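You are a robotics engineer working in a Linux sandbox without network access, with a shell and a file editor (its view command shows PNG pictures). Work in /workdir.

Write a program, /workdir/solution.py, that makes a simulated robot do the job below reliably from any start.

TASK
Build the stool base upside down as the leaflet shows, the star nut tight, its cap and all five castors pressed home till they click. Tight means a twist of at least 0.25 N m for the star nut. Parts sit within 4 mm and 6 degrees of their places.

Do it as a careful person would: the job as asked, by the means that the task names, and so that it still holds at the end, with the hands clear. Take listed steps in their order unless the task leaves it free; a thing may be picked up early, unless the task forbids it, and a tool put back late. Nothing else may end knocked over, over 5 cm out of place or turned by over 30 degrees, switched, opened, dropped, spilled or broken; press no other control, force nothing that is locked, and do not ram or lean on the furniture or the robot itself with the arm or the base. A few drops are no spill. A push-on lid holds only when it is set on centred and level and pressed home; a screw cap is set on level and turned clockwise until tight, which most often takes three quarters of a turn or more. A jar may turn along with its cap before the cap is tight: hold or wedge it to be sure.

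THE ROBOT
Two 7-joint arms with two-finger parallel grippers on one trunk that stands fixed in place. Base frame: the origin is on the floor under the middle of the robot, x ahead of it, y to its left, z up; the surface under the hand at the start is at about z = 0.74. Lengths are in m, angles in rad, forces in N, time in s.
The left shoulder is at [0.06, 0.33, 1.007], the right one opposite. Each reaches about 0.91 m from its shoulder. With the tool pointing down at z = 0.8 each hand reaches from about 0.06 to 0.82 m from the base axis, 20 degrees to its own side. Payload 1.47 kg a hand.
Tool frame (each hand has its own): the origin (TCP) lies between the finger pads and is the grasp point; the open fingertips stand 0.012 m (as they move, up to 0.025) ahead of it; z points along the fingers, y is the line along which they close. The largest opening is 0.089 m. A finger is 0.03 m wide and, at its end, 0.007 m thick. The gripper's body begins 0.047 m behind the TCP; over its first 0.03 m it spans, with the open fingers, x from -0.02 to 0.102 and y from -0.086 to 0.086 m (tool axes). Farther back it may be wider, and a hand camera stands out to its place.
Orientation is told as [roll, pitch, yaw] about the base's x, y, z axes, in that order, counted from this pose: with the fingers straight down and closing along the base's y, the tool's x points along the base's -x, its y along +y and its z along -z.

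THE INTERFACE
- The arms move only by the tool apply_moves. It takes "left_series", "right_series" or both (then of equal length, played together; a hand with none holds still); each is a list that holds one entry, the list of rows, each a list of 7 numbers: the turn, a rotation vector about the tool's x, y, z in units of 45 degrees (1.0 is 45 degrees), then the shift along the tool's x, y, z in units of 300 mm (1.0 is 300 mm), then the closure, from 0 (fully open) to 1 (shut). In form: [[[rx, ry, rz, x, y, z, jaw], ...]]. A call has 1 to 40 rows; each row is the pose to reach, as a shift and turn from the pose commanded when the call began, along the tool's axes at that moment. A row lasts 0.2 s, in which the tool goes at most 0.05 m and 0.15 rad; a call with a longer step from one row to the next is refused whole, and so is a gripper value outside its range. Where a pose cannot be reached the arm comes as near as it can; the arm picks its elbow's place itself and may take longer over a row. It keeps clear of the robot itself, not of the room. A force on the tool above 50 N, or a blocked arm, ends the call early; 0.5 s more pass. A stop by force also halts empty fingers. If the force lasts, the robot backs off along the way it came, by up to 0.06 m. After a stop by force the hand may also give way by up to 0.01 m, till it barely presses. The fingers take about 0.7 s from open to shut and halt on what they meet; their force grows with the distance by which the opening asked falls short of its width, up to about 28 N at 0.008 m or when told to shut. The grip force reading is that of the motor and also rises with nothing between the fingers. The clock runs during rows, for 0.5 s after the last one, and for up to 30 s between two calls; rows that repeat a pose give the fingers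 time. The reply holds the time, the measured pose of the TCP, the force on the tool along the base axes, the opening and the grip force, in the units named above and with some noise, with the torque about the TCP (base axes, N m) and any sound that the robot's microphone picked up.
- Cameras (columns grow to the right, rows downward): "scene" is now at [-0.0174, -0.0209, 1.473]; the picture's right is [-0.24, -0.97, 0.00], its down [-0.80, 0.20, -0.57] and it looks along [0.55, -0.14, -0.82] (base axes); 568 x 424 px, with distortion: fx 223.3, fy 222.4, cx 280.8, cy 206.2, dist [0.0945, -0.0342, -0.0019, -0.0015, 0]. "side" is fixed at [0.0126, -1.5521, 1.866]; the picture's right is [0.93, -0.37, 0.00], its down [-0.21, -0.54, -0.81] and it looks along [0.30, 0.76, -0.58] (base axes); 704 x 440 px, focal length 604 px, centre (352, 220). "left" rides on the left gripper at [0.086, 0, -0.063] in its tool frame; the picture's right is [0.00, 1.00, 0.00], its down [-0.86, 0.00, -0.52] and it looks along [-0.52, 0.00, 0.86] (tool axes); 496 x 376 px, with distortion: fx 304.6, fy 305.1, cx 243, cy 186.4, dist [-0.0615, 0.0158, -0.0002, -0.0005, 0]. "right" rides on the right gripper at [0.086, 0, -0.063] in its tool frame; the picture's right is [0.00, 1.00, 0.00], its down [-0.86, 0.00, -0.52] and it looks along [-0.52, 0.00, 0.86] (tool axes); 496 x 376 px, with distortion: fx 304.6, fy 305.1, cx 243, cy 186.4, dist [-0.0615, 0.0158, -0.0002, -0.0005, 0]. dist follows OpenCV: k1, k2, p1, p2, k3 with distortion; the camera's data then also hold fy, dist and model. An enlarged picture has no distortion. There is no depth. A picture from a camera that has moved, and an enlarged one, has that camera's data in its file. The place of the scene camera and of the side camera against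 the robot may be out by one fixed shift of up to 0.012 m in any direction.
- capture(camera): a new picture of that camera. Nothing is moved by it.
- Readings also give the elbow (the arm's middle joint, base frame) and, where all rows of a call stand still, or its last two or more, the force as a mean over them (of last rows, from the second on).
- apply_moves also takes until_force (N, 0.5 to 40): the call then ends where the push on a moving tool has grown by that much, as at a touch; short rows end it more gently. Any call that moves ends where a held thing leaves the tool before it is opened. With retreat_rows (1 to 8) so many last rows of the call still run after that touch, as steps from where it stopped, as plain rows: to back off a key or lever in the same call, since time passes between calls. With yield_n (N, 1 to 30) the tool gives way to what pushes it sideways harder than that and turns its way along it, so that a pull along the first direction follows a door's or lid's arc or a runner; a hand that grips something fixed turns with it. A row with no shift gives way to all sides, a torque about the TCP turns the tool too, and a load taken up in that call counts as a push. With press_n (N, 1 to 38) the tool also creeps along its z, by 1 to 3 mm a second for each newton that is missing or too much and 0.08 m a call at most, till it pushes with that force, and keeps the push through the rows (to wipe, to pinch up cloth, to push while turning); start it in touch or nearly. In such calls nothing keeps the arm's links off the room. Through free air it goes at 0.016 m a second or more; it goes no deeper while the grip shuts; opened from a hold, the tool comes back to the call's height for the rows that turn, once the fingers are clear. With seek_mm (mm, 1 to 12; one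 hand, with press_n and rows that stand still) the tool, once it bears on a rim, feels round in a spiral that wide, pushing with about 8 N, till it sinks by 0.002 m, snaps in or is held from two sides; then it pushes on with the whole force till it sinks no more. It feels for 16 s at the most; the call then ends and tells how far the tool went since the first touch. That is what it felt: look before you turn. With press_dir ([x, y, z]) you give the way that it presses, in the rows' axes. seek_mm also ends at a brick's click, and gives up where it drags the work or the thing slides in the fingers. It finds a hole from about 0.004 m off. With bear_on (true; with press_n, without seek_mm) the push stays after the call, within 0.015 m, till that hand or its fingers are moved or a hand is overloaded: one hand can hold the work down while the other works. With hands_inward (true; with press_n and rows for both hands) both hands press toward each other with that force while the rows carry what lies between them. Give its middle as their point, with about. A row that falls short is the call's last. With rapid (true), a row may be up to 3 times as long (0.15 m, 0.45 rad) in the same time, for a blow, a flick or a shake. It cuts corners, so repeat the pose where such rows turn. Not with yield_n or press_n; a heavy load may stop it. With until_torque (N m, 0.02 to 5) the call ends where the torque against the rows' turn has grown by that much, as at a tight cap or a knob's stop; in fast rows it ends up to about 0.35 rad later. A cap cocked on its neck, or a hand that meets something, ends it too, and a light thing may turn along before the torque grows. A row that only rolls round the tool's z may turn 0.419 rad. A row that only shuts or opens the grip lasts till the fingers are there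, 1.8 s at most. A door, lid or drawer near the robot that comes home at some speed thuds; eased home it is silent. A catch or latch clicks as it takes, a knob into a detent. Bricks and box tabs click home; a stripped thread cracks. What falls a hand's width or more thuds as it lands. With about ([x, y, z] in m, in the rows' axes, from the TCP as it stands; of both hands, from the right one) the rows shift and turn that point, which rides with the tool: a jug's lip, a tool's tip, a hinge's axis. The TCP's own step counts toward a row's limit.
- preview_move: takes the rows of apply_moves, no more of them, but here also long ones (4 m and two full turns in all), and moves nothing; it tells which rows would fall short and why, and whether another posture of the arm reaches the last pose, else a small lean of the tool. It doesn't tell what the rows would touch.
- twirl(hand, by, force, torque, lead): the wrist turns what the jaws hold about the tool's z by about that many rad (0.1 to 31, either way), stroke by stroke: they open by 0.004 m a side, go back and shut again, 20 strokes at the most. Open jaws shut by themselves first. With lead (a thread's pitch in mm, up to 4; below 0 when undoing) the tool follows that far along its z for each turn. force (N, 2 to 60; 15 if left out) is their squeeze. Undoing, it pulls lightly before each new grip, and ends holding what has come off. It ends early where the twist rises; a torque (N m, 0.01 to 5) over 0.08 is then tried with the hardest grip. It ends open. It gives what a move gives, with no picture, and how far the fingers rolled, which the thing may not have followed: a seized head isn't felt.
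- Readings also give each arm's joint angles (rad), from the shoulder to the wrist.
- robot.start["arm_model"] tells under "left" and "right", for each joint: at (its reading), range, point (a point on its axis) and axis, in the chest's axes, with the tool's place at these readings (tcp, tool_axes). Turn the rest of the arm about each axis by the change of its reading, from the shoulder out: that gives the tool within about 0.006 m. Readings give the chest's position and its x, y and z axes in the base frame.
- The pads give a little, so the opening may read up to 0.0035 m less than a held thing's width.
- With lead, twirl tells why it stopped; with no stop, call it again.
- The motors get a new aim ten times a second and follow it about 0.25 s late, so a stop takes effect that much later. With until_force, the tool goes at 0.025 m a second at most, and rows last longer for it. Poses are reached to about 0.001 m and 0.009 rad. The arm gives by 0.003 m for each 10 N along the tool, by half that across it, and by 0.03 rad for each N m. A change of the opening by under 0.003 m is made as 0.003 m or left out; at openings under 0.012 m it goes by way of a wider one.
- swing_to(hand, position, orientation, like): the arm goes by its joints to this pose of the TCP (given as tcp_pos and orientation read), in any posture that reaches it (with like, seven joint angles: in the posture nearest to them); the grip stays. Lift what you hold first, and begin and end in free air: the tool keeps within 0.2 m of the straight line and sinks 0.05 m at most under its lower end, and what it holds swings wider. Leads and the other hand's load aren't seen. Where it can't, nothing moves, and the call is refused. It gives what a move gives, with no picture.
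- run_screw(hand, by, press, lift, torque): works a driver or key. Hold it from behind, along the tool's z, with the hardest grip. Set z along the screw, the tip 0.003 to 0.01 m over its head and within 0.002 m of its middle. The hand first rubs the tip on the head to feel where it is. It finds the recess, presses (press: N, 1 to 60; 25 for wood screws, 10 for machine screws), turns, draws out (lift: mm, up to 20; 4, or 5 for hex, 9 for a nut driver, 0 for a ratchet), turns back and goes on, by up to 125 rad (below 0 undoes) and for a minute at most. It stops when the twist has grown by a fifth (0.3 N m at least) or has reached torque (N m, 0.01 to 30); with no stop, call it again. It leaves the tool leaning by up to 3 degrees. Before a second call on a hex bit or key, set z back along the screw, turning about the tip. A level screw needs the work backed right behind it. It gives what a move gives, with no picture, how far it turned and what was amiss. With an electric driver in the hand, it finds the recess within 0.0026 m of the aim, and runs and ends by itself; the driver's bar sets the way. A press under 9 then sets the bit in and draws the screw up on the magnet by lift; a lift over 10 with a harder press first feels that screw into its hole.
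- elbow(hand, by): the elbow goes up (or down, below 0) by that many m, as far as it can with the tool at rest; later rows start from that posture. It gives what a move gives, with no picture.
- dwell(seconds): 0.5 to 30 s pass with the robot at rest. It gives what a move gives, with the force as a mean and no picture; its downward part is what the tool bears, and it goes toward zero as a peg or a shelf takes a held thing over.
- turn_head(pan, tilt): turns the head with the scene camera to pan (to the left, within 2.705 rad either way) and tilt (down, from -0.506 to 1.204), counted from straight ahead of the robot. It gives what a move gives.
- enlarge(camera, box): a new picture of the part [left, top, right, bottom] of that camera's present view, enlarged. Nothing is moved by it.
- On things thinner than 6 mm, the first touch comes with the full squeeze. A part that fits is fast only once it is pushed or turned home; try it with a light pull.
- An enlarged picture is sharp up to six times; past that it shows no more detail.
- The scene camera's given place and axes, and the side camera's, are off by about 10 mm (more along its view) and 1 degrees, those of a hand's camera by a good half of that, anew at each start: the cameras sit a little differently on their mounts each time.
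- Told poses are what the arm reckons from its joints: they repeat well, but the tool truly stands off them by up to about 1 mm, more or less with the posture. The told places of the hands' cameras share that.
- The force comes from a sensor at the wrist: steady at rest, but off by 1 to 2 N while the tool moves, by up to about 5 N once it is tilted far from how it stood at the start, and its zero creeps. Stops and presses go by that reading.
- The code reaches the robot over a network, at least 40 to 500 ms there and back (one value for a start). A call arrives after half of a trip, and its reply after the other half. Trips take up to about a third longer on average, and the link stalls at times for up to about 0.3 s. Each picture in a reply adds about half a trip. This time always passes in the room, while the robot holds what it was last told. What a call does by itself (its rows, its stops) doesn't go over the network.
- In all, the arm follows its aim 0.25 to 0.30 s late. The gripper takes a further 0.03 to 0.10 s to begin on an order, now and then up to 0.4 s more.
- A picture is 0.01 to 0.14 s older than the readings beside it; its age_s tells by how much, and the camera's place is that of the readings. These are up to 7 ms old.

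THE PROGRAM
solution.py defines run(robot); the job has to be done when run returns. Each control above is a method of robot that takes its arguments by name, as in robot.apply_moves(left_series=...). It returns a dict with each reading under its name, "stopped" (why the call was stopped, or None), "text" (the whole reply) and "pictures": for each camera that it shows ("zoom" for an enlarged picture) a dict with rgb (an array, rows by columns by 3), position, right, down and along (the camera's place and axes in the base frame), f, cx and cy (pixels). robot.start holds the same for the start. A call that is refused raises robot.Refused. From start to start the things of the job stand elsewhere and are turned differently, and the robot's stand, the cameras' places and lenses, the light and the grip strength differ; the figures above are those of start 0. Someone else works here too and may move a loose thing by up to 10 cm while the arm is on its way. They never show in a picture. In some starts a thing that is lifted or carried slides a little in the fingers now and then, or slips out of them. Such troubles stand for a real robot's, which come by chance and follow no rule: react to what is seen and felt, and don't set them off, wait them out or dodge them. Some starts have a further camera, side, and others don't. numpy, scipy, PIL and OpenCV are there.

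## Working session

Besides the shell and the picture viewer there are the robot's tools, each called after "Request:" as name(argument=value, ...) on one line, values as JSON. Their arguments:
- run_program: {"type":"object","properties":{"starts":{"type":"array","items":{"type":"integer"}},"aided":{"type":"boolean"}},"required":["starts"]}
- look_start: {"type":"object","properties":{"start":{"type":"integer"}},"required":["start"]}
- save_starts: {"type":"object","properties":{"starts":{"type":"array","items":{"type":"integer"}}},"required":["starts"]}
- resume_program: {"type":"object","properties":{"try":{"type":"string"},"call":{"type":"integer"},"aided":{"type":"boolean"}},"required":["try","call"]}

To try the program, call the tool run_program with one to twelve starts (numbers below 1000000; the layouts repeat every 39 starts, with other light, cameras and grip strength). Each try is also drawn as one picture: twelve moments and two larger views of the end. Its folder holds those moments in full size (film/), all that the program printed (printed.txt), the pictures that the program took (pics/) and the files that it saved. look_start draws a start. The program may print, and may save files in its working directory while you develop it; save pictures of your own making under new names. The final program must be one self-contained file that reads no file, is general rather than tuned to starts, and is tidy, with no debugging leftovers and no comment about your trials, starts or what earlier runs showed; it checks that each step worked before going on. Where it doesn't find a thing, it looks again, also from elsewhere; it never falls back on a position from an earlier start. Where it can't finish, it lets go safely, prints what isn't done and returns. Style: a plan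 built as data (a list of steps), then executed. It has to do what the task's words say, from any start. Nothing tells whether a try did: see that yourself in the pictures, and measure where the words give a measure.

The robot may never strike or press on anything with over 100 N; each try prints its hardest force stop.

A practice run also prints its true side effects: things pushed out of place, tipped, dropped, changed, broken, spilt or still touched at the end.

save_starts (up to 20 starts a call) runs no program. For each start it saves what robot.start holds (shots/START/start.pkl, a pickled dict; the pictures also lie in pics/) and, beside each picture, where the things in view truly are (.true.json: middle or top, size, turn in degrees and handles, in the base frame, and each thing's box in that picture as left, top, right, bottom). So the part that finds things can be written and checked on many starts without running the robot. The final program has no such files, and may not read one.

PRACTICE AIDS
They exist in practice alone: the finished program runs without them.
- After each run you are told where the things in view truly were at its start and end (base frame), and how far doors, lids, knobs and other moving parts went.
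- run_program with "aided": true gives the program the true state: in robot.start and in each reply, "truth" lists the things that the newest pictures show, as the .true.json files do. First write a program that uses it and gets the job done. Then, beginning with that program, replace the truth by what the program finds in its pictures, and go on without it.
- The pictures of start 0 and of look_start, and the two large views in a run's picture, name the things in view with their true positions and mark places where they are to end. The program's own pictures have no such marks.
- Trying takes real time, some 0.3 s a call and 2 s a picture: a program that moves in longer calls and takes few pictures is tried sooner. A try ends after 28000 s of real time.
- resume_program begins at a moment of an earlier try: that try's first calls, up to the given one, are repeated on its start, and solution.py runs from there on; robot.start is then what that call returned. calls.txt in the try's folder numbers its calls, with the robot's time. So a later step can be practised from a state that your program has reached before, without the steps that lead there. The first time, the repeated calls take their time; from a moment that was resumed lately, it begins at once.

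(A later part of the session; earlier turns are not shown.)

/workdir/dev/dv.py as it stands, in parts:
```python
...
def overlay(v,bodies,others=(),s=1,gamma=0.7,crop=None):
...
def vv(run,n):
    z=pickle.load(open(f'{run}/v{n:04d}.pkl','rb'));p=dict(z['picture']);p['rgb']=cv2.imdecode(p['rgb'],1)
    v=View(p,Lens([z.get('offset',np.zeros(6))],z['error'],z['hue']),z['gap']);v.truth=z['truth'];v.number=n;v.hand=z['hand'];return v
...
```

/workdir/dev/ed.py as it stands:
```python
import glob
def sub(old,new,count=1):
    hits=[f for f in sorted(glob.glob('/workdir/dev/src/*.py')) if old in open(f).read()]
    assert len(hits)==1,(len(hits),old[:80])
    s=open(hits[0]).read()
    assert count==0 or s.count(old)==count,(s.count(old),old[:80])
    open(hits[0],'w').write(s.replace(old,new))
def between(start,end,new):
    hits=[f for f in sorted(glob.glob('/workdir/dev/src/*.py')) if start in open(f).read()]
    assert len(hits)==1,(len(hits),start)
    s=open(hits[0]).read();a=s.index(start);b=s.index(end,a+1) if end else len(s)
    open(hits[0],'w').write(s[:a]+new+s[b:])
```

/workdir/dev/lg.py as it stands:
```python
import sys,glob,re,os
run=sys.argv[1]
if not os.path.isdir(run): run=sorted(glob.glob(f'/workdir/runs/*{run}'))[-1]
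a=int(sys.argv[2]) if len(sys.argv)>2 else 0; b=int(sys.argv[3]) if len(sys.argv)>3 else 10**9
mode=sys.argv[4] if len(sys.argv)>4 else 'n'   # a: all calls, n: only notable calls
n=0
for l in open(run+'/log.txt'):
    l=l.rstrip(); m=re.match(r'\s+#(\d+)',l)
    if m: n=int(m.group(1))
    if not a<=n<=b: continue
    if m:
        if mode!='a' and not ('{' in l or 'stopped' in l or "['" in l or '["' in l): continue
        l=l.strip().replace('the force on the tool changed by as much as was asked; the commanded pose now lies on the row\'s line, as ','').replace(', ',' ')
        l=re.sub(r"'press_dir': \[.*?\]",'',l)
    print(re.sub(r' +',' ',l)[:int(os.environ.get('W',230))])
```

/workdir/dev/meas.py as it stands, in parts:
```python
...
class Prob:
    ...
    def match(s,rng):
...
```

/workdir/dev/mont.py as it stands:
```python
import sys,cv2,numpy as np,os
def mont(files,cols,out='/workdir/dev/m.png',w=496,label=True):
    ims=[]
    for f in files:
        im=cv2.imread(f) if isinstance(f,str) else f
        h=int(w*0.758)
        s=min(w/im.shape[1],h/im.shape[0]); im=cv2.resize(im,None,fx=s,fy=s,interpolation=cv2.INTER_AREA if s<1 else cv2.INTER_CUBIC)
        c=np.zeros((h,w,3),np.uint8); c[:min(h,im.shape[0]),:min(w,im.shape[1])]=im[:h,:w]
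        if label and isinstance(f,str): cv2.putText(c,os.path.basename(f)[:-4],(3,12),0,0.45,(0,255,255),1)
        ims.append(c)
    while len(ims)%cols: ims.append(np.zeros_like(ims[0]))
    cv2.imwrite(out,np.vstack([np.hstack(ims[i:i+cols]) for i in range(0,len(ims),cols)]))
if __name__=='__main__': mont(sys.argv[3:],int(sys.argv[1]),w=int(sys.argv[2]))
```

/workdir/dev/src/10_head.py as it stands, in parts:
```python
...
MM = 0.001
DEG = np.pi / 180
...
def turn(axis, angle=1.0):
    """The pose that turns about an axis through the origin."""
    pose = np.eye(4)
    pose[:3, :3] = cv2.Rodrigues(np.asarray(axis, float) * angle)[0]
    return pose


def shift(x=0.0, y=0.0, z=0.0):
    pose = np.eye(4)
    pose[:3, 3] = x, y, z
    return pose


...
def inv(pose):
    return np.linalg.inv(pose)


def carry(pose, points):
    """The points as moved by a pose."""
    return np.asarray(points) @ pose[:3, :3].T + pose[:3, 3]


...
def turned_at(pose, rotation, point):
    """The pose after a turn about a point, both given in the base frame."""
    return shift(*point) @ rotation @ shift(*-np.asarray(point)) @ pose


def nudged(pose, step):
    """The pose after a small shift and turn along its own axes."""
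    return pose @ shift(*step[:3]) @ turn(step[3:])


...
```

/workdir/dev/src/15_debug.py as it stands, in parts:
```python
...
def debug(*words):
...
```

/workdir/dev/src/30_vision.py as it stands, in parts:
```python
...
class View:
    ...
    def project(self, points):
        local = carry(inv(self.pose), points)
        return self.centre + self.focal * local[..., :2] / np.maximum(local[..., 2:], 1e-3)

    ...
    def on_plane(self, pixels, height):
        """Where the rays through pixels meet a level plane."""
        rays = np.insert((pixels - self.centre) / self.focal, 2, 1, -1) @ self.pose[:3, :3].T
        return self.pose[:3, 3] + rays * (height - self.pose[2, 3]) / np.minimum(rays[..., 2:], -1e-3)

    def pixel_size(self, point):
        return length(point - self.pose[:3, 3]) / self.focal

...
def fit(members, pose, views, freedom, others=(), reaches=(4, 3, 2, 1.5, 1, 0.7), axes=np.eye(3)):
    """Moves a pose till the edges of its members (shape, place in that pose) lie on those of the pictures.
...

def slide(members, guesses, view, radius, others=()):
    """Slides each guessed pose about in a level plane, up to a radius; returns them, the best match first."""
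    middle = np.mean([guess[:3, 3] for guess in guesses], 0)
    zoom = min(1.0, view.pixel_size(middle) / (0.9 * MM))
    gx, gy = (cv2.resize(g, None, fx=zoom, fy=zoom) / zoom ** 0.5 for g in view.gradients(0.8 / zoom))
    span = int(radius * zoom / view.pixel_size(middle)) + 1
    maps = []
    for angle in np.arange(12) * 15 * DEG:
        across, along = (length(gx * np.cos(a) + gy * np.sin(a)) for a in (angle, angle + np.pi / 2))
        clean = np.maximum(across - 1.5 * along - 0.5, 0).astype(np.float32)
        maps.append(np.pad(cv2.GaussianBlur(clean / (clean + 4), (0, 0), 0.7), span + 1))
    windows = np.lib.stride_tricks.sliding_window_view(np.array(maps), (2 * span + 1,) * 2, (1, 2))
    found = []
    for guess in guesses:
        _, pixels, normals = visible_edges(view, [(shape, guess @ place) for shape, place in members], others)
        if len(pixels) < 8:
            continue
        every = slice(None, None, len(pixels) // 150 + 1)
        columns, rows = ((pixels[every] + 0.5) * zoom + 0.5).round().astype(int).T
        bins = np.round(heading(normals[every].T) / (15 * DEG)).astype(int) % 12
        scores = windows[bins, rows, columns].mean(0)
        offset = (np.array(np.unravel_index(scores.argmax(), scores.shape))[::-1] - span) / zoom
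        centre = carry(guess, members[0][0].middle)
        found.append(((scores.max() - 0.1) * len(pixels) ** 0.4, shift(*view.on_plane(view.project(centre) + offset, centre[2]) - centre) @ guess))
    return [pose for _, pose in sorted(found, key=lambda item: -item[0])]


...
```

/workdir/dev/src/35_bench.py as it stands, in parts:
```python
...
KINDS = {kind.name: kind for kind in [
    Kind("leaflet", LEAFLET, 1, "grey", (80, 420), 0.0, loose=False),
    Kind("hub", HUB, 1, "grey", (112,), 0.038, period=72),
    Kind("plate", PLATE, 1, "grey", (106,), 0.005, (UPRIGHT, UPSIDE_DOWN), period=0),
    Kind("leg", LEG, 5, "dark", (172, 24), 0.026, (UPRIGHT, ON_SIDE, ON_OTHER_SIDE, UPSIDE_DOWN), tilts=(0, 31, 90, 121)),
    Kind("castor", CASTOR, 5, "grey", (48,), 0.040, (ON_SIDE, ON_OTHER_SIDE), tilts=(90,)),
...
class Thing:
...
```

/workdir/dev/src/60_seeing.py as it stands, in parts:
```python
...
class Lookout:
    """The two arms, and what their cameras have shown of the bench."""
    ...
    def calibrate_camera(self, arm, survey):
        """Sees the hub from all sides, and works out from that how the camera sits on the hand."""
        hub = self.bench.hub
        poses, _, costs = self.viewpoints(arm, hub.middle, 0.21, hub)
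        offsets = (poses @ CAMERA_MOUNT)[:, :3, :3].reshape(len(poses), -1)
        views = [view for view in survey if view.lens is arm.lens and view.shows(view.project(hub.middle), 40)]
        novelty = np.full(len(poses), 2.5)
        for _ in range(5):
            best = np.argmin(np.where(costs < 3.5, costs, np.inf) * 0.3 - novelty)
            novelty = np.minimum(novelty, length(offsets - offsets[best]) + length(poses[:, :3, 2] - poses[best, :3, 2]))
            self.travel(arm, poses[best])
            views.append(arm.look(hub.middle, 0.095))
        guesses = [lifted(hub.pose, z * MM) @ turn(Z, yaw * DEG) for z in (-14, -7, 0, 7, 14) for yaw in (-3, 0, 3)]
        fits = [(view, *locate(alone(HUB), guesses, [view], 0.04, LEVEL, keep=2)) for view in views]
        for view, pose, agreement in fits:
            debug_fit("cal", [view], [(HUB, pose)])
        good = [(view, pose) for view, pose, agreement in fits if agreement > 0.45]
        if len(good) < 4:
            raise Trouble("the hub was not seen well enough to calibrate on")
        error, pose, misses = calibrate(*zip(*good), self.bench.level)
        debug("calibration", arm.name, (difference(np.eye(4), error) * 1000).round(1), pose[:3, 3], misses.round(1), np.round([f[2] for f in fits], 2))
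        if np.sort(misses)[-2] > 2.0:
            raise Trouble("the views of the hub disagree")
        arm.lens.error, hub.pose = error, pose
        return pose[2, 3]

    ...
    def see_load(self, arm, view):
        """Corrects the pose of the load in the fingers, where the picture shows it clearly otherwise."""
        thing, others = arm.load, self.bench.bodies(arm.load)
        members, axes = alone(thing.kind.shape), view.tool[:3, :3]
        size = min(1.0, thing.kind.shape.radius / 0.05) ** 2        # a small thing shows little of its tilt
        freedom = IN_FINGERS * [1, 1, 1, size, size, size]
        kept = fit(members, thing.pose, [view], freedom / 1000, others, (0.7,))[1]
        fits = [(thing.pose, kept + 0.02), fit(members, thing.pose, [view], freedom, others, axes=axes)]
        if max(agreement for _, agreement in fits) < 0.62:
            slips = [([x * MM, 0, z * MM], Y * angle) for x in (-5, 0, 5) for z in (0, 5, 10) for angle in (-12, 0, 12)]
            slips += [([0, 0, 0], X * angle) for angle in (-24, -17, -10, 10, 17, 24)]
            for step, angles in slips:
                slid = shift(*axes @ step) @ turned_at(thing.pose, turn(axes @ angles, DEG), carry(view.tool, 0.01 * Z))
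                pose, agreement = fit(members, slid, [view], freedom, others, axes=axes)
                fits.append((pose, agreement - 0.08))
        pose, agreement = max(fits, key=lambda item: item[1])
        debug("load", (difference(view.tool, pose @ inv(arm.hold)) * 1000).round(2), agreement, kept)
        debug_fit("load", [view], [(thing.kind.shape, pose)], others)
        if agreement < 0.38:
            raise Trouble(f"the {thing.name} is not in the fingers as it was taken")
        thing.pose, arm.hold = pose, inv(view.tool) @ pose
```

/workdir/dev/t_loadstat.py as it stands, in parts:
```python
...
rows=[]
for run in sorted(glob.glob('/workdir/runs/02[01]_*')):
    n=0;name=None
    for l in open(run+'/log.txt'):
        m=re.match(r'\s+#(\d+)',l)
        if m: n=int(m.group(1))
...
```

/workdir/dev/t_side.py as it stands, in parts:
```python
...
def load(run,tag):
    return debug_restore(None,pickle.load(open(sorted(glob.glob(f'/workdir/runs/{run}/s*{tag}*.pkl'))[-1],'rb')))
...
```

```bash
cd /workdir/dev; cat > p1.py <<'E'
from ed import *
sub("if np.sort(misses)[-2] > 2.0:","if np.sort(misses)[-2] > 4.0:")
sub('''def slide(members, guesses, view, radius, others=()):
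    """Slides each guessed pose about in a level plane, up to a radius; returns them, the best match first."""''',
'''def slide(members, guesses, view, radius, others=(), level=True):
    """Slides each guessed pose about, level or square to the view, up to a radius; the best match comes first."""''')
sub('''        found.append(((scores.max() - 0.1) * len(pixels) ** 0.4, shift(*view.on_plane(view.project(centre) + offset, centre[2]) - centre) @ guess))
''','''        step = (view.on_plane(view.project(centre) + offset, centre[2]) - centre if level else
                view.pose[:3, :2] @ offset * view.pixel_size(centre))
        found.append(((scores.max() - 0.1) * len(pixels) ** 0.4, shift(*step) @ guess))
''')
between("            slips = [([x * MM, 0, z * MM], Y * angle)","        pose, agreement = max(fits, key=lambda item: item[1])\n        debug(\"load\"",
'''            slips = [Y * angle for angle in range(-42, 43, 6)] + [X * angle for angle in (-24, -17, -10, 10, 17, 24)]
            guesses = [shift(*depth * MM * view.pose[:3, 2]) @ turned_at(thing.pose, turn(axes @ slip, DEG), carry(view.tool, 0.01 * Z))
                       for depth in range(-9, 22, 3) for slip in slips]
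            for slid in slide(members, guesses, view, 0.016, others, level=False)[:10]:
                pose, agreement = fit(members, slid, [view], freedom, others, axes=axes)
                fits.append((pose, agreement - 0.08))
''')
E
python3 p1.py
cat > t_load.py <<'E'
from dv import *
import re,sys
np.set_printoptions(precision=2,suppress=True,linewidth=200)
rows=[]
for run in sorted(glob.glob('/workdir/runs/02[01]_*')):
    n=0;name=None
    for l in open(run+'/log.txt'):
        m=re.match(r'\s+#(\d+)',l)
        if m: n=int(m.group(1))
        if l.startswith('pick'): name=l.split()[1]
        if l.startswith('load'):
            a=l.split(']')[1].split();v=l.split('[')[1].split(']')[0].split()
            rows.append((run,n,name,float(a[0]),float(a[1]),np.array(v,float)))
ims=[]
for run,n,name,ag,kept,d in rows:
    if ag>0.6 or not os.path.exists(f'{run}/f{n:04d}_load.pkl'): continue
    v=vv(run,n);z=pickle.load(open(f'{run}/f{n:04d}_load.pkl','rb'))
    pose=z['bodies'][0][1];hold=inv(nudged(v.tool,d/1000))@pose
    class A: pass
    arm=A();arm.hold=hold;arm.load=Thing(KINDS[name],v.tool@hold)
    L=A();L.bench=A();L.bench.bodies=lambda *a:[(KINDS[a].shape,p) for a,p in z['others']]
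    t0=time.time();print(run[-8:],n,name,ag,kept,d.round(0),end='  ->  ')
    try: Lookout.see_load(L,arm,v)
    except Trouble as e: print(e)
    im=overlay(v,[arm.load.body]);cv2.putText(im,run[-3:]+' '+str(n),(3,14),0,0.5,(0,255,255),1)
    if ag<0.54: ims.append(im)
print(time.time()-t0)
mont(ims,4,w=400)
E
python3 t_load.py
```

```text
start120 220 leg 0.5397 0.2912 [  1.   1.   1. 129. -16.  -9.]  ->  load [  1.12   0.73   0.93 128.84 -13.22 -10.15] 0.5386 0.2917
start121 500 castor 0.5654 0.2246 [   5.   -0.    3.   -2. -231.   -7.]  ->  load [   5.14   -0.36    3.34   -1.83 -232.41   -4.87] 0.5565 0.2247
start121 592 castor 0.5666 0.4535 [ 1. -0.  1. -0. 88. -4.]  ->  load [ 0.98 -0.13  1.28 -0.4  87.49 -4.37] 0.5665 0.4542
start121 615 castor 0.539 0.4103 [ 1. -0. -0.  1.  0. 34.]  ->  load [   1.49   -3.76   -0.66 -148.96    9.16  -95.17] 0.5494 0.41
start121 619 castor 0.5651 0.5213 [ 0. -0.  0.  3.  5. 21.]  ->  load [ 0.07 -0.16  0.11  2.77  5.39 20.5 ] 0.5651 0.5213
start122 701 castor 0.5319 0.5119 [0. 0. 0. 0. 0. 0.]  ->  load [ 0.  0.  0.  0.  0. -0.] 0.5319 0.5119
start123 241 leg 0.4403 0.3441 [  4.   4.  -2.  -2.  30. -26.]  ->  load [  5.84   3.72  -2.53  -2.41  21.14 -25.16] 0.5212 0.3437
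start123 245 leg 0.5607 0.5386 [-2.  0. -0.  3. 19. -2.]  ->  load [-2.05  0.28 -0.32  3.19 18.73 -2.09] 0.5608 0.5375
start123 605 castor 0.5135 0.3742 [-0.  0.  0. -1. 14. 11.]  ->  load [-0.01  0.06  0.29 -7.06 15.62 29.3 ] 0.5071 0.3698
start123 609 castor 0.558 0.538 [-0.  0.  0. -0.  0.  0.]  ->  load [-0.  0.  0. -0. -0. -0.] 0.558 0.538
start126 205 castor 0.5067 0.2368 [  2.   1.  -0.   6.  12. -68.]  ->  load [  1.68   1.25  -0.47   6.04  11.8  -67.79] 0.5067 0.2357
start126 209 castor 0.5637 0.5437 [ 0.  0.  0. -0.  0. -0.]  ->  load [ 0.  0.  0.  0. -0.  0.] 0.5637 0.5437
start136 461 washer 0.5539 0.1607 [ 1. -0. 12.  0. -1.  0.]  ->  load [ -3.72   3.14  19.24 174.45   0.58   0.01] 0.5651 0.1612
start152 55 castor 0.5841 0.5409 [ 0. -0. -0. -2. -7. -2.]  ->  load [ 0.41 -0.06 -0.46 -1.94 -6.79 -1.97] 0.5841 0.5415
start152 59 castor 0.5776 0.5576 [ 0.  0.  0.  0. -0.  0.]  ->  load [ 0.  0.  0.  0. -0.  0.] 0.5776 0.5576
start152 596 castor 0.543 0.2111 [ 0.  0. -1. 11.  7.  2.]  ->  load [ 0.21  0.3  -1.04 10.8   6.68  2.42] 0.5431 0.2109
start152 602 castor 0.5923 0.5545 [ 0. -0. -0. -5. -5.  4.]  ->  load [ 0.18 -0.18 -0.33 -5.12 -4.94  4.12] 0.5926 0.5546
start153 263 washer 0.5935 0.5735 [ 0.  0.  0.  0. -0.  0.]  ->  load [ 0.  0.  0. -0.  0.  0.] 0.5935 0.5735
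start163 620 nut 0.5722 0.3247 [  0.  -0.  -1.   2.   8. -37.]  ->  load [  0.14  -0.08  -0.84   1.74   7.55 -37.13] 0.5722 0.3239
start170 515 castor 0.4003 0.1731 [-13.   1.  14.   2.  87. -46.]  ->  load [-15.44   0.46  14.07 -37.95   7.13  17.24] 0.6504 0.1725
start170 578 castor 0.4622 0.1021 [  -3.    1.    1.  -23. -267.  -70.]  ->  load [-18.43   0.14  16.78  -4.33  16.86 -24.99] 0.7384 0.1019
start170 583 castor 0.5253 0.4414 [ -1.  -0.   0.  -8. -25.  13.]  ->  load [-16.33  -0.44  15.46  18.07 287.65  28.03] 0.7454 0.4413
start170 585 castor 0.5051 0.4851 [-0. -0.  0.  0. -0.  0.]  ->  load [-15.51  -0.21  14.64  22.57 310.54  13.76] 0.7172 0.4851
start170 593 castor 0.4908 0.4708 [ 0. -0.  0. -0.  0. -0.]  ->  load [-15.55  -0.23  14.63  23.52 311.3   17.91] 0.7338 0.4708
start172 75 hub 0.1779 0.0774 [ 1. -1.  2.  9. -2. 37.]  ->  load [-1.24  0.03 27.24  0.02 -3.35  5.89] 0.7865 0.07746
start176 61 castor 0.1809 0.1226 [   3.    1.    6.    8. -280.  -62.]  ->  load [   2.28    0.12   30.73    5.4  -154.8    -5.35] 0.5874 0.1228
start176 64 castor 0.1711 0.09895 [ -0.   1.  -1.  -6. -80.  18.]  ->  load [   2.36   -0.05   30.8     8.   -151.4    -0.61] 0.6164 0.09939
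start177 244 leg 0.5975 0.5775 [-0.  0.  0.  0.  0.  0.]  ->  load [-0.  0.  0.  0.  0.  0.] 0.5975 0.5775
start179 54 castor 0.5789 0.3195 [-0. -0. -0. -6.  7. -5.]  ->  load [-0.05 -0.38 -0.2  -5.52  6.56 -5.16] 0.5788 0.3175
start179 202 leg 0.4764 0.4564 [ 0. -0. -0. -0.  0.  0.]  ->  load [ -0.26   4.07 -12.48 165.49  56.1    1.55] 0.6168 0.4564
start179 208 leg 0.5499 0.4885 [ 6.  2. -6. 11. 48.  4.]  ->  load [  3.48   4.34  -8.83 155.26  58.1    0.68] 0.6304 0.4881
start182 55 castor 0.5915 0.2831 [  0.  -1.  -1.  -4. -12.  -9.]  ->  load [  0.31  -0.6   -0.52  -3.51 -11.86  -8.7 ] 0.5915 0.2795
0.8599133491516113
```

View /workdir/dev/m.png

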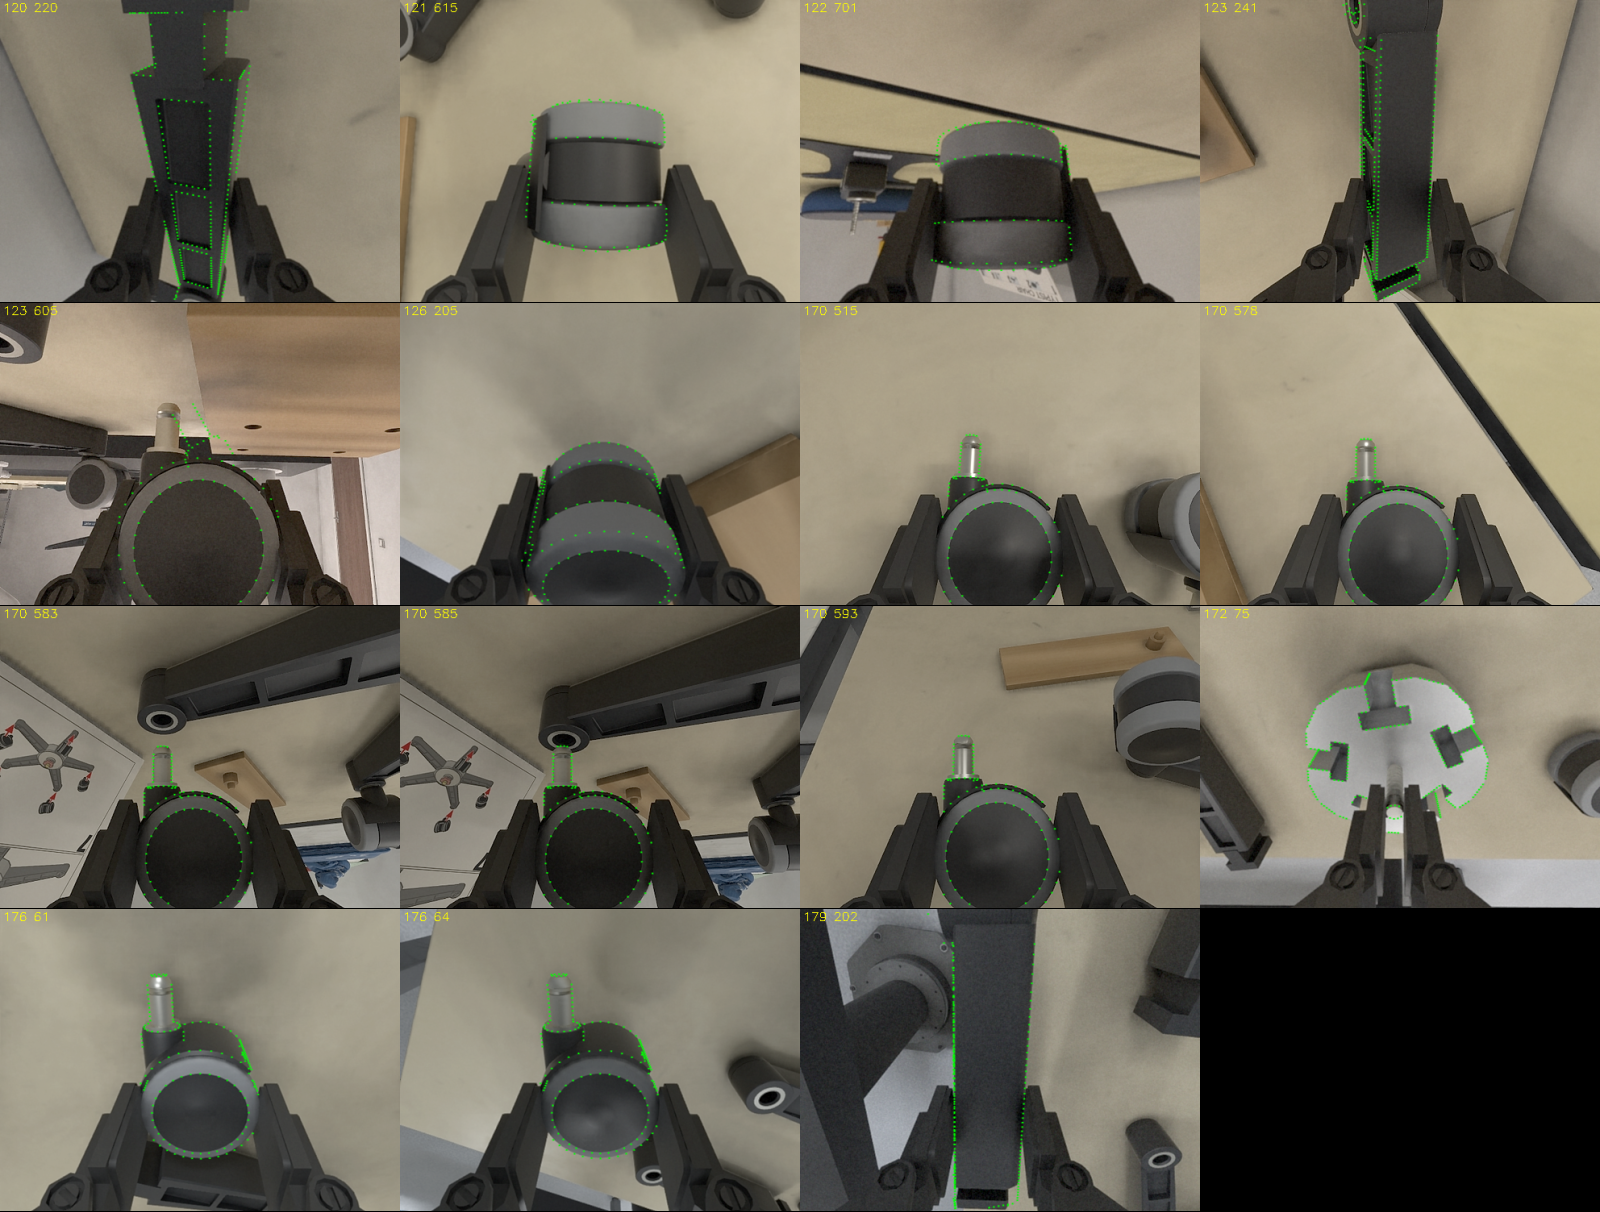

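```bash
cd /workdir/dev; W=200 python3 lg.py 021_start176 655 730 a | grep -v "^found\|^plan" | cut -c1-260 | head -90
```

```text
#655 t=1445.9 l swing [0.4403 -0.349 1.2278] F [-1.7 0.2 0.6] M [0.06 -0.03 0.17] gap 0.0888 0.2
refused 3 [ 1.059 0.442 0.089 1.365 0.883 0.03 -1.164] [ 1.4324 1.0602 0.261 0.8094 1.9097 -1.3293 -1.3993]
#656 t=1447.5 l swing [0.4251 -0.3551 1.1447] F [-1.7 0.0 0.4] M [0.03 0.01 0.14] gap 0.0888 0
refused 2 [ 1.239 0.752 0.187 1.084 1.398 -0.649 -1.288] [ 1.4324 1.0602 0.261 0.8094 1.9097 -1.3293 -1.3993]
refused 1 [ 1.239 0.752 0.187 1.084 1.398 -0.649 -1.288] [ 1.3357 0.9061 0.224 0.9467 1.6539 -0.9891 -1.3436]
#657 t=1448.6 l swing [0.4072 -0.3399 1.0995] F [-1.6 -0.3 0.4] M [0.02 0.0 0.13] gap 0.0888 0
refused 0 [ 1.288 0.827 0.206 1.019 1.522 -0.819 -1.309] [ 1.3357 0.9061 0.224 0.9467 1.6539 -0.9891 -1.3436]
TROUBLE press the five castors home no free way for the left hand
#658 t=1452.4 l swing [0.2796 0.5594 1.0595] F [-1.3 0.1 0.4] M [0.03 -0.15 -0.01] gap 0.0888 0.2
#659 t=1455.6 l swing [0.3752 0.1609 1.0642] F [-1.3 0.2 0.6] M [0.0 -0.12 -0.01] gap 0.0888 0
#660 look l [ 0.5 -0.5 0.3 -1.6 -0.8 -1.5]
#661 t=1458.3 l swing [0.655 0.16 1.064] F [-1.4 -0.2 0.6] M [0.06 -0.14 0.02] gap 0.0888 0.1
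#662 look l [ 0.5 -0. 0.5 -2.3 1. -0.7]
#663 t=1460.2 l swing [0.6543 0.4402 1.0638] F [-1.4 0.0 0.4] M [0.03 -0.15 0.01] gap 0.0888 0
#664 look l [ 0.7 -0. 0.3 -1.1 -1.3 -0.8]
#665 t=1463.1 l swing [0.3756 0.4395 1.0638] F [-1.5 -0.1 0.8] M [0.05 -0.14 0.01] gap 0.0888 0.2
#666 look l [ 0.3 -0.4 0.4 -0.4 -0.4 -0.7]
#667 t=1464.7 l swing [0.28 0.5605 1.0605] F [-1.5 0.2 0.6] M [0.01 -0.16 -0.01] gap 0.0888 0.1
#668 t=1466.1 r apply [0.2803 -0.5597 1.0602] F [0.2 1.4 -0.4] M [-0.22 -0.03 -0.08] gap 0.0888 0
#669 t=1467.7 r swing [0.3751 -0.44 1.0637] F [0.0 1.4 -0.3] M [-0.2 -0.05 -0.09] gap 0.0888 0.1
#670 look r [-0.3 0.1 -0.1 -1.3 0.5 -1. ]
#671 t=1470.5 r swing [0.6545 -0.4408 1.0641] F [0.1 1.4 -0.5] M [-0.22 -0.04 -0.1] gap 0.0888 0
#672 look r [-0.7 -0.1 -0.2 -1.3 0.9 -0.1]
#673 t=1473.0 r swing [0.6553 -0.1398 1.0638] F [0.0 1.5 -0.5] M [-0.23 -0.05 -0.09] gap 0.0888 0.1
#674 look r [-0.1 0.1 -0.1 -0.3 1. -1.1]
#675 t=1475.1 r swing [0.3747 -0.1397 1.0634] F [0.1 1.4 -0.5] M [-0.22 -0.03 -0.1] gap 0.0888 0.1
#676 look r [-0.4 0.1 -0.4 -1.7 -0.3 0. ]
resurvey [ 0.5 -2.7 -0.1 -0.1 -0.1 15. ] 0.4083 [ 0.5 -2.7 -0.1 -0.1 -0.1 15.1] 0.4087
#677 t=1489.5 r swing [0.3348 -0.2946 0.8629] F [0.2 1.5 0.0] M [-0.19 0.0 0.05] gap 0.0888 0.2
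#678 t=1490.5 r apply [0.3348 -0.2949 0.8572] F [0.0 1.4 0.0] M [-0.18 -0.02 0.04] gap 0.0888 0
#679 look r [ 0.6 -0.1 0.3 1.1 -3.5 -0.8]
#680 t=1491.5 r apply [0.3347 -0.2947 0.8626] F [0.0 1.4 -0.3] M [-0.16 -0.02 0.03] gap 0.0888 0.1
#681 t=1495.7 r swing [0.3485 -0.2794 0.8603] F [0.1 1.6 -0.5] M [-0.23 0.0 0.04] gap 0.0888 0.1
#682 look r [-0.4 0.2 0.4 0.2 1.6 0.3]
examine castor [ 0.3093 -0.2622 0.7634] 90 0.7194
 leaning [ 0.3093 -0.2623 0.764 ] 90 0.7196 0.0006211
STATE 682 press_the_five_c real 2661
#683 t=1506.5 r swing [0.2799 -0.5601 1.0604] F [0.2 1.7 -0.8] M [-0.26 -0.04 -0.09] gap 0.0888 0.1
#684 t=1509.6 l swing [0.6502 0.0994 0.8643] F [-1.7 -0.3 0.8] M [0.1 -0.17 0.1] gap 0.0888 0.1
#685 t=1511.4 l apply [0.6502 0.0977 0.8557] F [-1.7 -0.1 0.5] M [0.07 -0.18 0.11] gap 0.0888 0.1
#686 look l [-0.1 -0.5 0.4 -1.5 0.7 0.8]
leg [ -0.62 1.13 0.02 0.01 -0.03 -14.98] [0.7627 0.7629]
pick castor left cost 5.656 lean 55 37.7 slope 2.457e-05 open 0.065 [-0. -0. 0.0105]
#687 t=1512.5 l apply [0.6506 0.0977 0.8634] F [-1.9 -0.1 0.5] M [0.06 -0.19 0.11] gap 0.0888 0.1
refused 4 [ 0.326 0.461 -0.016 1.869 0.78 0.525 -1.361] [ 1.4406 1.1586 0.2424 0.9272 1.8488 -1.2444 -1.1916]
#688 t=1514.4 l swing [0.6145 -0.2075 0.9309] F [-2.2 -0.2 0.5] M [0.04 -0.09 0.16] gap 0.0888 0.1
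refused 3 [ 0.883 0.806 0.112 1.407 1.295 -0.358 -1.26 ] [ 1.4406 1.1586 0.2424 0.9272 1.8488 -1.2444 -1.1916]
#689 t=1515.7 l swing [0.482 -0.2703 0.912] F [-1.6 -0.1 0.7] M [0.04 -0.01 0.07] gap 0.0888 0.2
refused 2 [ 1.148 0.986 0.201 1.159 1.56 -0.813 -1.234] [ 1.4406 1.1586 0.2424 0.9272 1.8488 -1.2444 -1.1916]
refused 1 [ 1.148 0.986 0.201 1.159 1.56 -0.813 -1.234] [ 1.2943 1.0723 0.2217 1.0431 1.7044 -1.0287 -1.2128]
refused 0 [ 1.148 0.986 0.201 1.159 1.56 -0.813 -1.234] [ 1.2212 1.0292 0.2113 1.1011 1.6322 -0.9208 -1.2234]
refused 4 [ 1.148 0.986 0.201 1.159 1.56 -0.813 -1.234] [ 1.4364 1.1039 0.2499 0.8966 1.8779 -1.2788 -1.2735]
refused 3 [ 1.148 0.986 0.201 1.159 1.56 -0.813 -1.234] [ 1.2922 1.0449 0.2254 1.0278 1.719 -1.0459 -1.2538]
refused 2 [ 1.148 0.986 0.201 1.159 1.56 -0.813 -1.234] [ 1.2201 1.0155 0.2132 1.0934 1.6395 -0.9295 -1.2439]
#690 t=1517.2 l swing [0.4628 -0.2727 0.9135] F [-1.7 -0.2 0.2] M [0.02 -0.07 0.1] gap 0.0888 0
refused 1 [ 1.182 0.998 0.213 1.136 1.587 -0.873 -1.227] [ 1.2201 1.0155 0.2132 1.0934 1.6395 -0.9295 -1.2439]
#691 t=1518.1 l swing [0.4525 -0.2738 0.9137] F [-1.5 -0.5 0.6] M [0.06 -0.03 0.11] gap 0.0888 0.1
refused 0 [ 1.194 1.012 0.225 1.103 1.614 -0.909 -1.248] [ 1.2201 1.0155 0.2132 1.0934 1.6395 -0.9295 -1.2439]
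#692 t=1519.0 l apply [0.4522 -0.2736 0.9239] F [-2.2 -0.3 0.5] M [0.03 -0.09 0.12] gap 0.0888 0 ['left hand out of reach approached as far as the arm can: row 1 (row 1: the arm would meet the other a
#693 t=1519.8 l apply [0.4521 -0.2737 0.924] F [-2.0 -0.4 0.5] M [0.05 -0.06 0.12] gap 0.0888 0.2 ['left hand out of reach approached as far as the arm can: row 1 (row 1: the arm would meet the other 
TROUBLE press the five castors home the left hand did not get where it was sent (out of reach)
#694 t=1523.6 l swing [0.2798 0.5601 1.0597] F [-1.6 -0.4 0.5] M [0.09 -0.17 0.0] gap 0.0888 0.1
#695 t=1526.3 l swing [0.3796 0.1191 1.061] F [-1.7 0.0 0.7] M [0.03 -0.14 0.0] gap 0.0888 0.1
#696 look l [ 0.7 -0.1 0.5 -2.5 -0.6 -0.3]
#697 t=1528.2 l swing [0.661 0.1202 1.0611] F [-1.6 0.1 0.7] M [0.01 -0.14 0.0] gap 0.0888 0.1
#698 look l [ 0.5 -0.2 0.1 -0.9 2.4 -2.2]
#699 t=1530.2 l swing [0.6597 0.3999 1.0616] F [-1.6 -0.3 0.5] M [0.08 -0.15 0.04] gap 0.0888 0
#700 look l [ 0.3 -0.1 0.3 -1. 0.1 -0.4]
#701 t=1532.3 l swing [0.3797 0.4005 1.0611] F [-1.5 -0.4 0.7] M [0.09 -0.12 0.04] gap 0.0888 0.1
#702 look l [ 0.5 0.2 0.1 -2.3 -0.5 -0.8]
#703 t=1533.9 l swing [0.2794 0.5602 1.0596] F [-1.6 0.2 0.6] M [0.01 -0.17 -0.02] gap 0.0888 0.1
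#704 t=1535.2 r swing [0.3802 -0.4798 1.0617] F [-0.2 1.4 -0.8] M [-0.21 -0.11 -0.13] gap 0.0888 0.1
#705 look r [-0.4 0.3 -0.5 -2. 1.6 -0.4]
#706 t=1537.4 r swing [0.6602 -0.4802 1.0612] F [-0.1 1.6 -0.9] M [-0.23 -0.12 -0.13] gap 0.0888 0.1
#707 look r [-0.4 -0.2 -0.3 -2.2 1.3 -0.7]
#708 t=1540.1 r swing [0.6594 -0.1808 1.0613] F [0.0 1.5 -0.7] M [-0.23 -0.07 -0.13] gap 0.0888 0.1
#709 look r [-0.1 0.2 -0.1 -1.3 1.4 -1.1]
#710 t=1542.2 r swing [0.3798 -0.1813 1.0617] F [0.2 1.4 -0.6] M [-0.22 -0.05 -0.12] gap 0.0888 0
#711 look r [-0.6 -0.5 -0.2 -1.7 3.3 -1.9]
resurvey [ 0.4 -0.3 -0.1 0.1 -0. 1.4] 0.4655 [ 0.4 -0.3 -0.1 0. 0. 1.5] 0.466
STATE 711 press_the_five_c real 2722
#712 t=1564.6 r swing [0.2802 -0.5595 1.0595] F [0.1 1.6 -0.8] M [-0.26 -0.03 -0.1] gap 0.0888 0
#713 t=1568.2 l swing [0.3448 -0.2415 0.8634] F [-1.7 -0.3 0.4] M [0.11 -0.23 0.02] gap 0.0888 0.1
#714 t=1570.0 l apply [0.3429 -0.2426 0.8569] F [-1.7 0.0 0.8] M [0.07 -0.26 0.05] gap 0.0888 0.1
#715 look l [-0. 0.3 0.4 -0.3 -0.1 -1. ]
#716 t=1571.0 l apply [0.3427 -0.2424 0.8637] F [-1.7 -0.3 0.5] M [0.1 -0.22 0.03] gap 0.0888 0.1
#717 t=1575.5 l swing [0.3432 -0.2431 0.8607] F [-1.6 0.2 0.5] M [0.03 -0.23 0.03] gap 0.0888 0
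#718 look l [ 0.7 0.1 -0.3 -0. 0.1 0.9]
examine castor [ 0.3106 -0.2617 0.7635] 90 0.6946
 leaning [ 0.3106 -0.2616 0.7642] 90 0.7049 0.0008789
```

```bash
cd /workdir/dev; grep -n "TROUBLE\|^leg \|^seat castor\|resurvey\|^pick castor" /workdir/runs/021_start182/log.txt | tail -62 | cut -c1-170; grep -h "^seat castor" /workdir/runs/02[01]_*/log.txt | python3 -c "
import sys,numpy as np
a=np.array([[float(x) for x in l.split('[')[1].split(']')[0].split()]+[float(l.split()[-1])] for l in sys.stdin])
print(len(a),np.percentile(np.hypot(a[:,0],a[:,1]),[50,75,90,95,100]),np.percentile(a[:,2],[0,5,50,95,100]),np.percentile(a[:,3],[0,5,50]))"
```

```text
78:pick castor left cost 0.07986 lean 8.224e-05 89.99 slope 2.459e-07 open 0.065 [0.     0.     0.0055]
181:leg [-0.67  0.04  0.07 -0.   -0.   -1.99] [0.7428 0.7429]
222:leg [ 0.67 -0.35  0.01 -0.01 -0.01  0.07] [0.7193 0.7195]
279:leg [-1.26  1.47 -0.04  0.01  0.01 13.84] [0.7016 0.7017]
330:leg [-1.49  0.66  0.22  0.02  0.01  8.3 ] [0.7731 0.7734]
379:leg [-0.09  0.32 -0.08  0.    0.    4.31] [0.7414 0.7414]
550:leg [-1.63 -0.29  0.16 -0.03 -0.    5.29] [0.6545 0.6499]
657:leg [ 2.    0.6   0.09  0.04 -0.05  5.02] [0.7896 0.7897]
658:pick castor right cost 2.82 lean 45 44.99 slope 0.0001476 open 0.065 [-0.006   0.      0.0145]
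676:leg [-0.28 -0.19  0.57 -0.01  0.04  0.02] [0.5675]
681:leg [ 0.07  0.05 -0.14 -0.    0.02  0.01] [0.5393]
686:leg [ 0.03  0.02 -0.11  0.01  0.01  0.01] [0.5103]
691:leg [-0.07 -0.05  0.2   0.    0.02  0.01] [0.4921]
704:seat castor [ 0.26  0.9  -0.01] 0.1169 0.68
723:leg [-0.59  2.07  0.04 -0.01 -0.1  25.27] [0.7855 0.7853]
724:pick castor right cost 3.751 lean 55 34.99 slope 0.0001359 open 0.065 [-0.0186  0.      0.0151]
742:leg [ 0.37  0.19 -0.33 -0.02  0.    0.  ] [0.6244]
747:leg [-0.2  -0.1   0.35 -0.01  0.   -0.  ] [0.577]
752:leg [-0.1  -0.05 -0.   -0.01  0.   -0.  ] [0.53]
757:leg [-0.04 -0.02 -0.18 -0.01  0.   -0.  ] [0.5192]
770:seat castor [-0.65  0.37  0.52] 0.126 0.6824
790:leg [ 0.43 -1.64 -0.04  0.01 -0.    2.  ] [0.7813 0.7812]
791:pick castor right cost 2.842 lean 45 45 slope -2.28e-05 open 0.065 [-0.006   0.      0.0145]
812:leg [-0.42 -0.55 -0.3  -0.02  0.03  0.04] [0.6095]
817:leg [ 0.1   0.13  0.01 -0.02  0.01  0.03] [0.5686]
822:leg [-0.01 -0.02  0.56 -0.01  0.02  0.03] [0.504]
835:seat castor [ 4.51  0.62 -0.15] 0.1408 0.6373
855:leg [ 4.12  6.68  0.09 -0.05 -0.03  8.08] [0.3103 0.8222]
856:pick castor left cost 3.427 lean 45 44.99 slope 9.937e-05 open 0.065 [-0.      0.      0.0055]
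877:leg [ 0.08 -0.06  0.18  0.    0.02 -0.02] [0.5124]
882:leg [-0.14  0.1  -0.15  0.01  0.03 -0.02] [0.4406]
887:leg [-0.75  0.55  0.39 -0.01 -0.   -0.01] [0.4325]
892:leg [ 0.14 -0.11 -0.17 -0.01  0.01 -0.02] [0.4314]
904:seat castor [ 4.5  -4.1   0.58] 0.1446 0.5893
905:TROUBLE press the five castors home the castor is not seen in its place 
927:resurvey [ 3.7 -3.  -0.1  0.1 -0.   1.9] 0.2758 [ 7.4 -3.5 -0.1  0.  -0.1 24. ] 0.4458
932:seat castor [-6.96 -3.1   2.88] 0.1237 0.4746
967:pick castor right cost 0.5452 lean 30 104.5 slope -2.657e-05 open 0.065 [-0.      0.      0.0055]
1006:leg [-0.47 -0.36 -0.06  0.01  0.    2.39] [0.7655 0.7657]
1007:pick castor right cost 3.234 lean 45 44.99 slope 0.0001794 open 0.065 [0.     0.     0.0055]
1028:leg [-0.66  0.01 -0.06 -0.01  0.07  0.04] [0.5026]
1033:leg [ 0.16 -0.   -0.18  0.    0.04  0.01] [0.4351]
1038:leg [ 0.04 -0.    0.02 -0.01  0.05  0.02] [0.4168]
1050:seat castor [2.18 1.02 0.04] 0.1387 0.6552
1053:TROUBLE press the five castors home no castor was found 
1074:resurvey [ 1.5  1.8 -0.1  0.1 -0.2 -6.6] 0.404 [ 1.5  1.8 -0.1  0.1 -0.2 -6.6] 0.4039
1079:TROUBLE press the five castors home no castor was found 
1098:resurvey [-0.1  0.   0.   0.1 -0.1  1. ] 0.4393 [-0.1  0.   0.   0.1 -0.1  1. ] 0.4393
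1128:TROUBLE press the five castors home no castor was found 
1148:resurvey [ 0.3  0.1 -0.1 -0.  -0.1 -0.7] 0.4389 [ 0.3  0.1 -0.1  0.  -0.  -0.7] 0.4391
1168:TROUBLE press the five castors home no castor was found 
1188:resurvey [-0.1  0.1 -0.1  0.2 -0.2 -0.1] 0.4004 [-0.1  0.1 -0.1  0.2 -0.1 -0.5] 0.4017
1193:TROUBLE press the five castors home no castor was found 
1212:resurvey [-0.1  0.1 -0.1  0.1 -0.1  1.1] 0.4378 [-0.1  0.1 -0.1  0.  -0.2  1.2] 0.4382
1243:TROUBLE press the five castors home no castor was found 
1263:resurvey [ 0.3  0.3 -0.1 -0.  -0.1 -0.7] 0.4471 [ 0.3  0.3 -0.1 -0.1 -0.1 -0.7] 0.4472
1284:TROUBLE press the five castors home no castor was found 
1304:resurvey [ 0.1  0.1 -0.1  0.2 -0.2 -0.2] 0.4064 [ 0.1  0.1 -0.1  0.2 -0.2 -0.2] 0.4064
1309:TROUBLE press the five castors home no castor was found 
114 [1.25528032 2.68408707 4.18412    5.04045007 8.19241723] [-1.06   -0.5535  0.15    3.1635  9.1   ] [0.1396   0.382165 0.6616  ]
```

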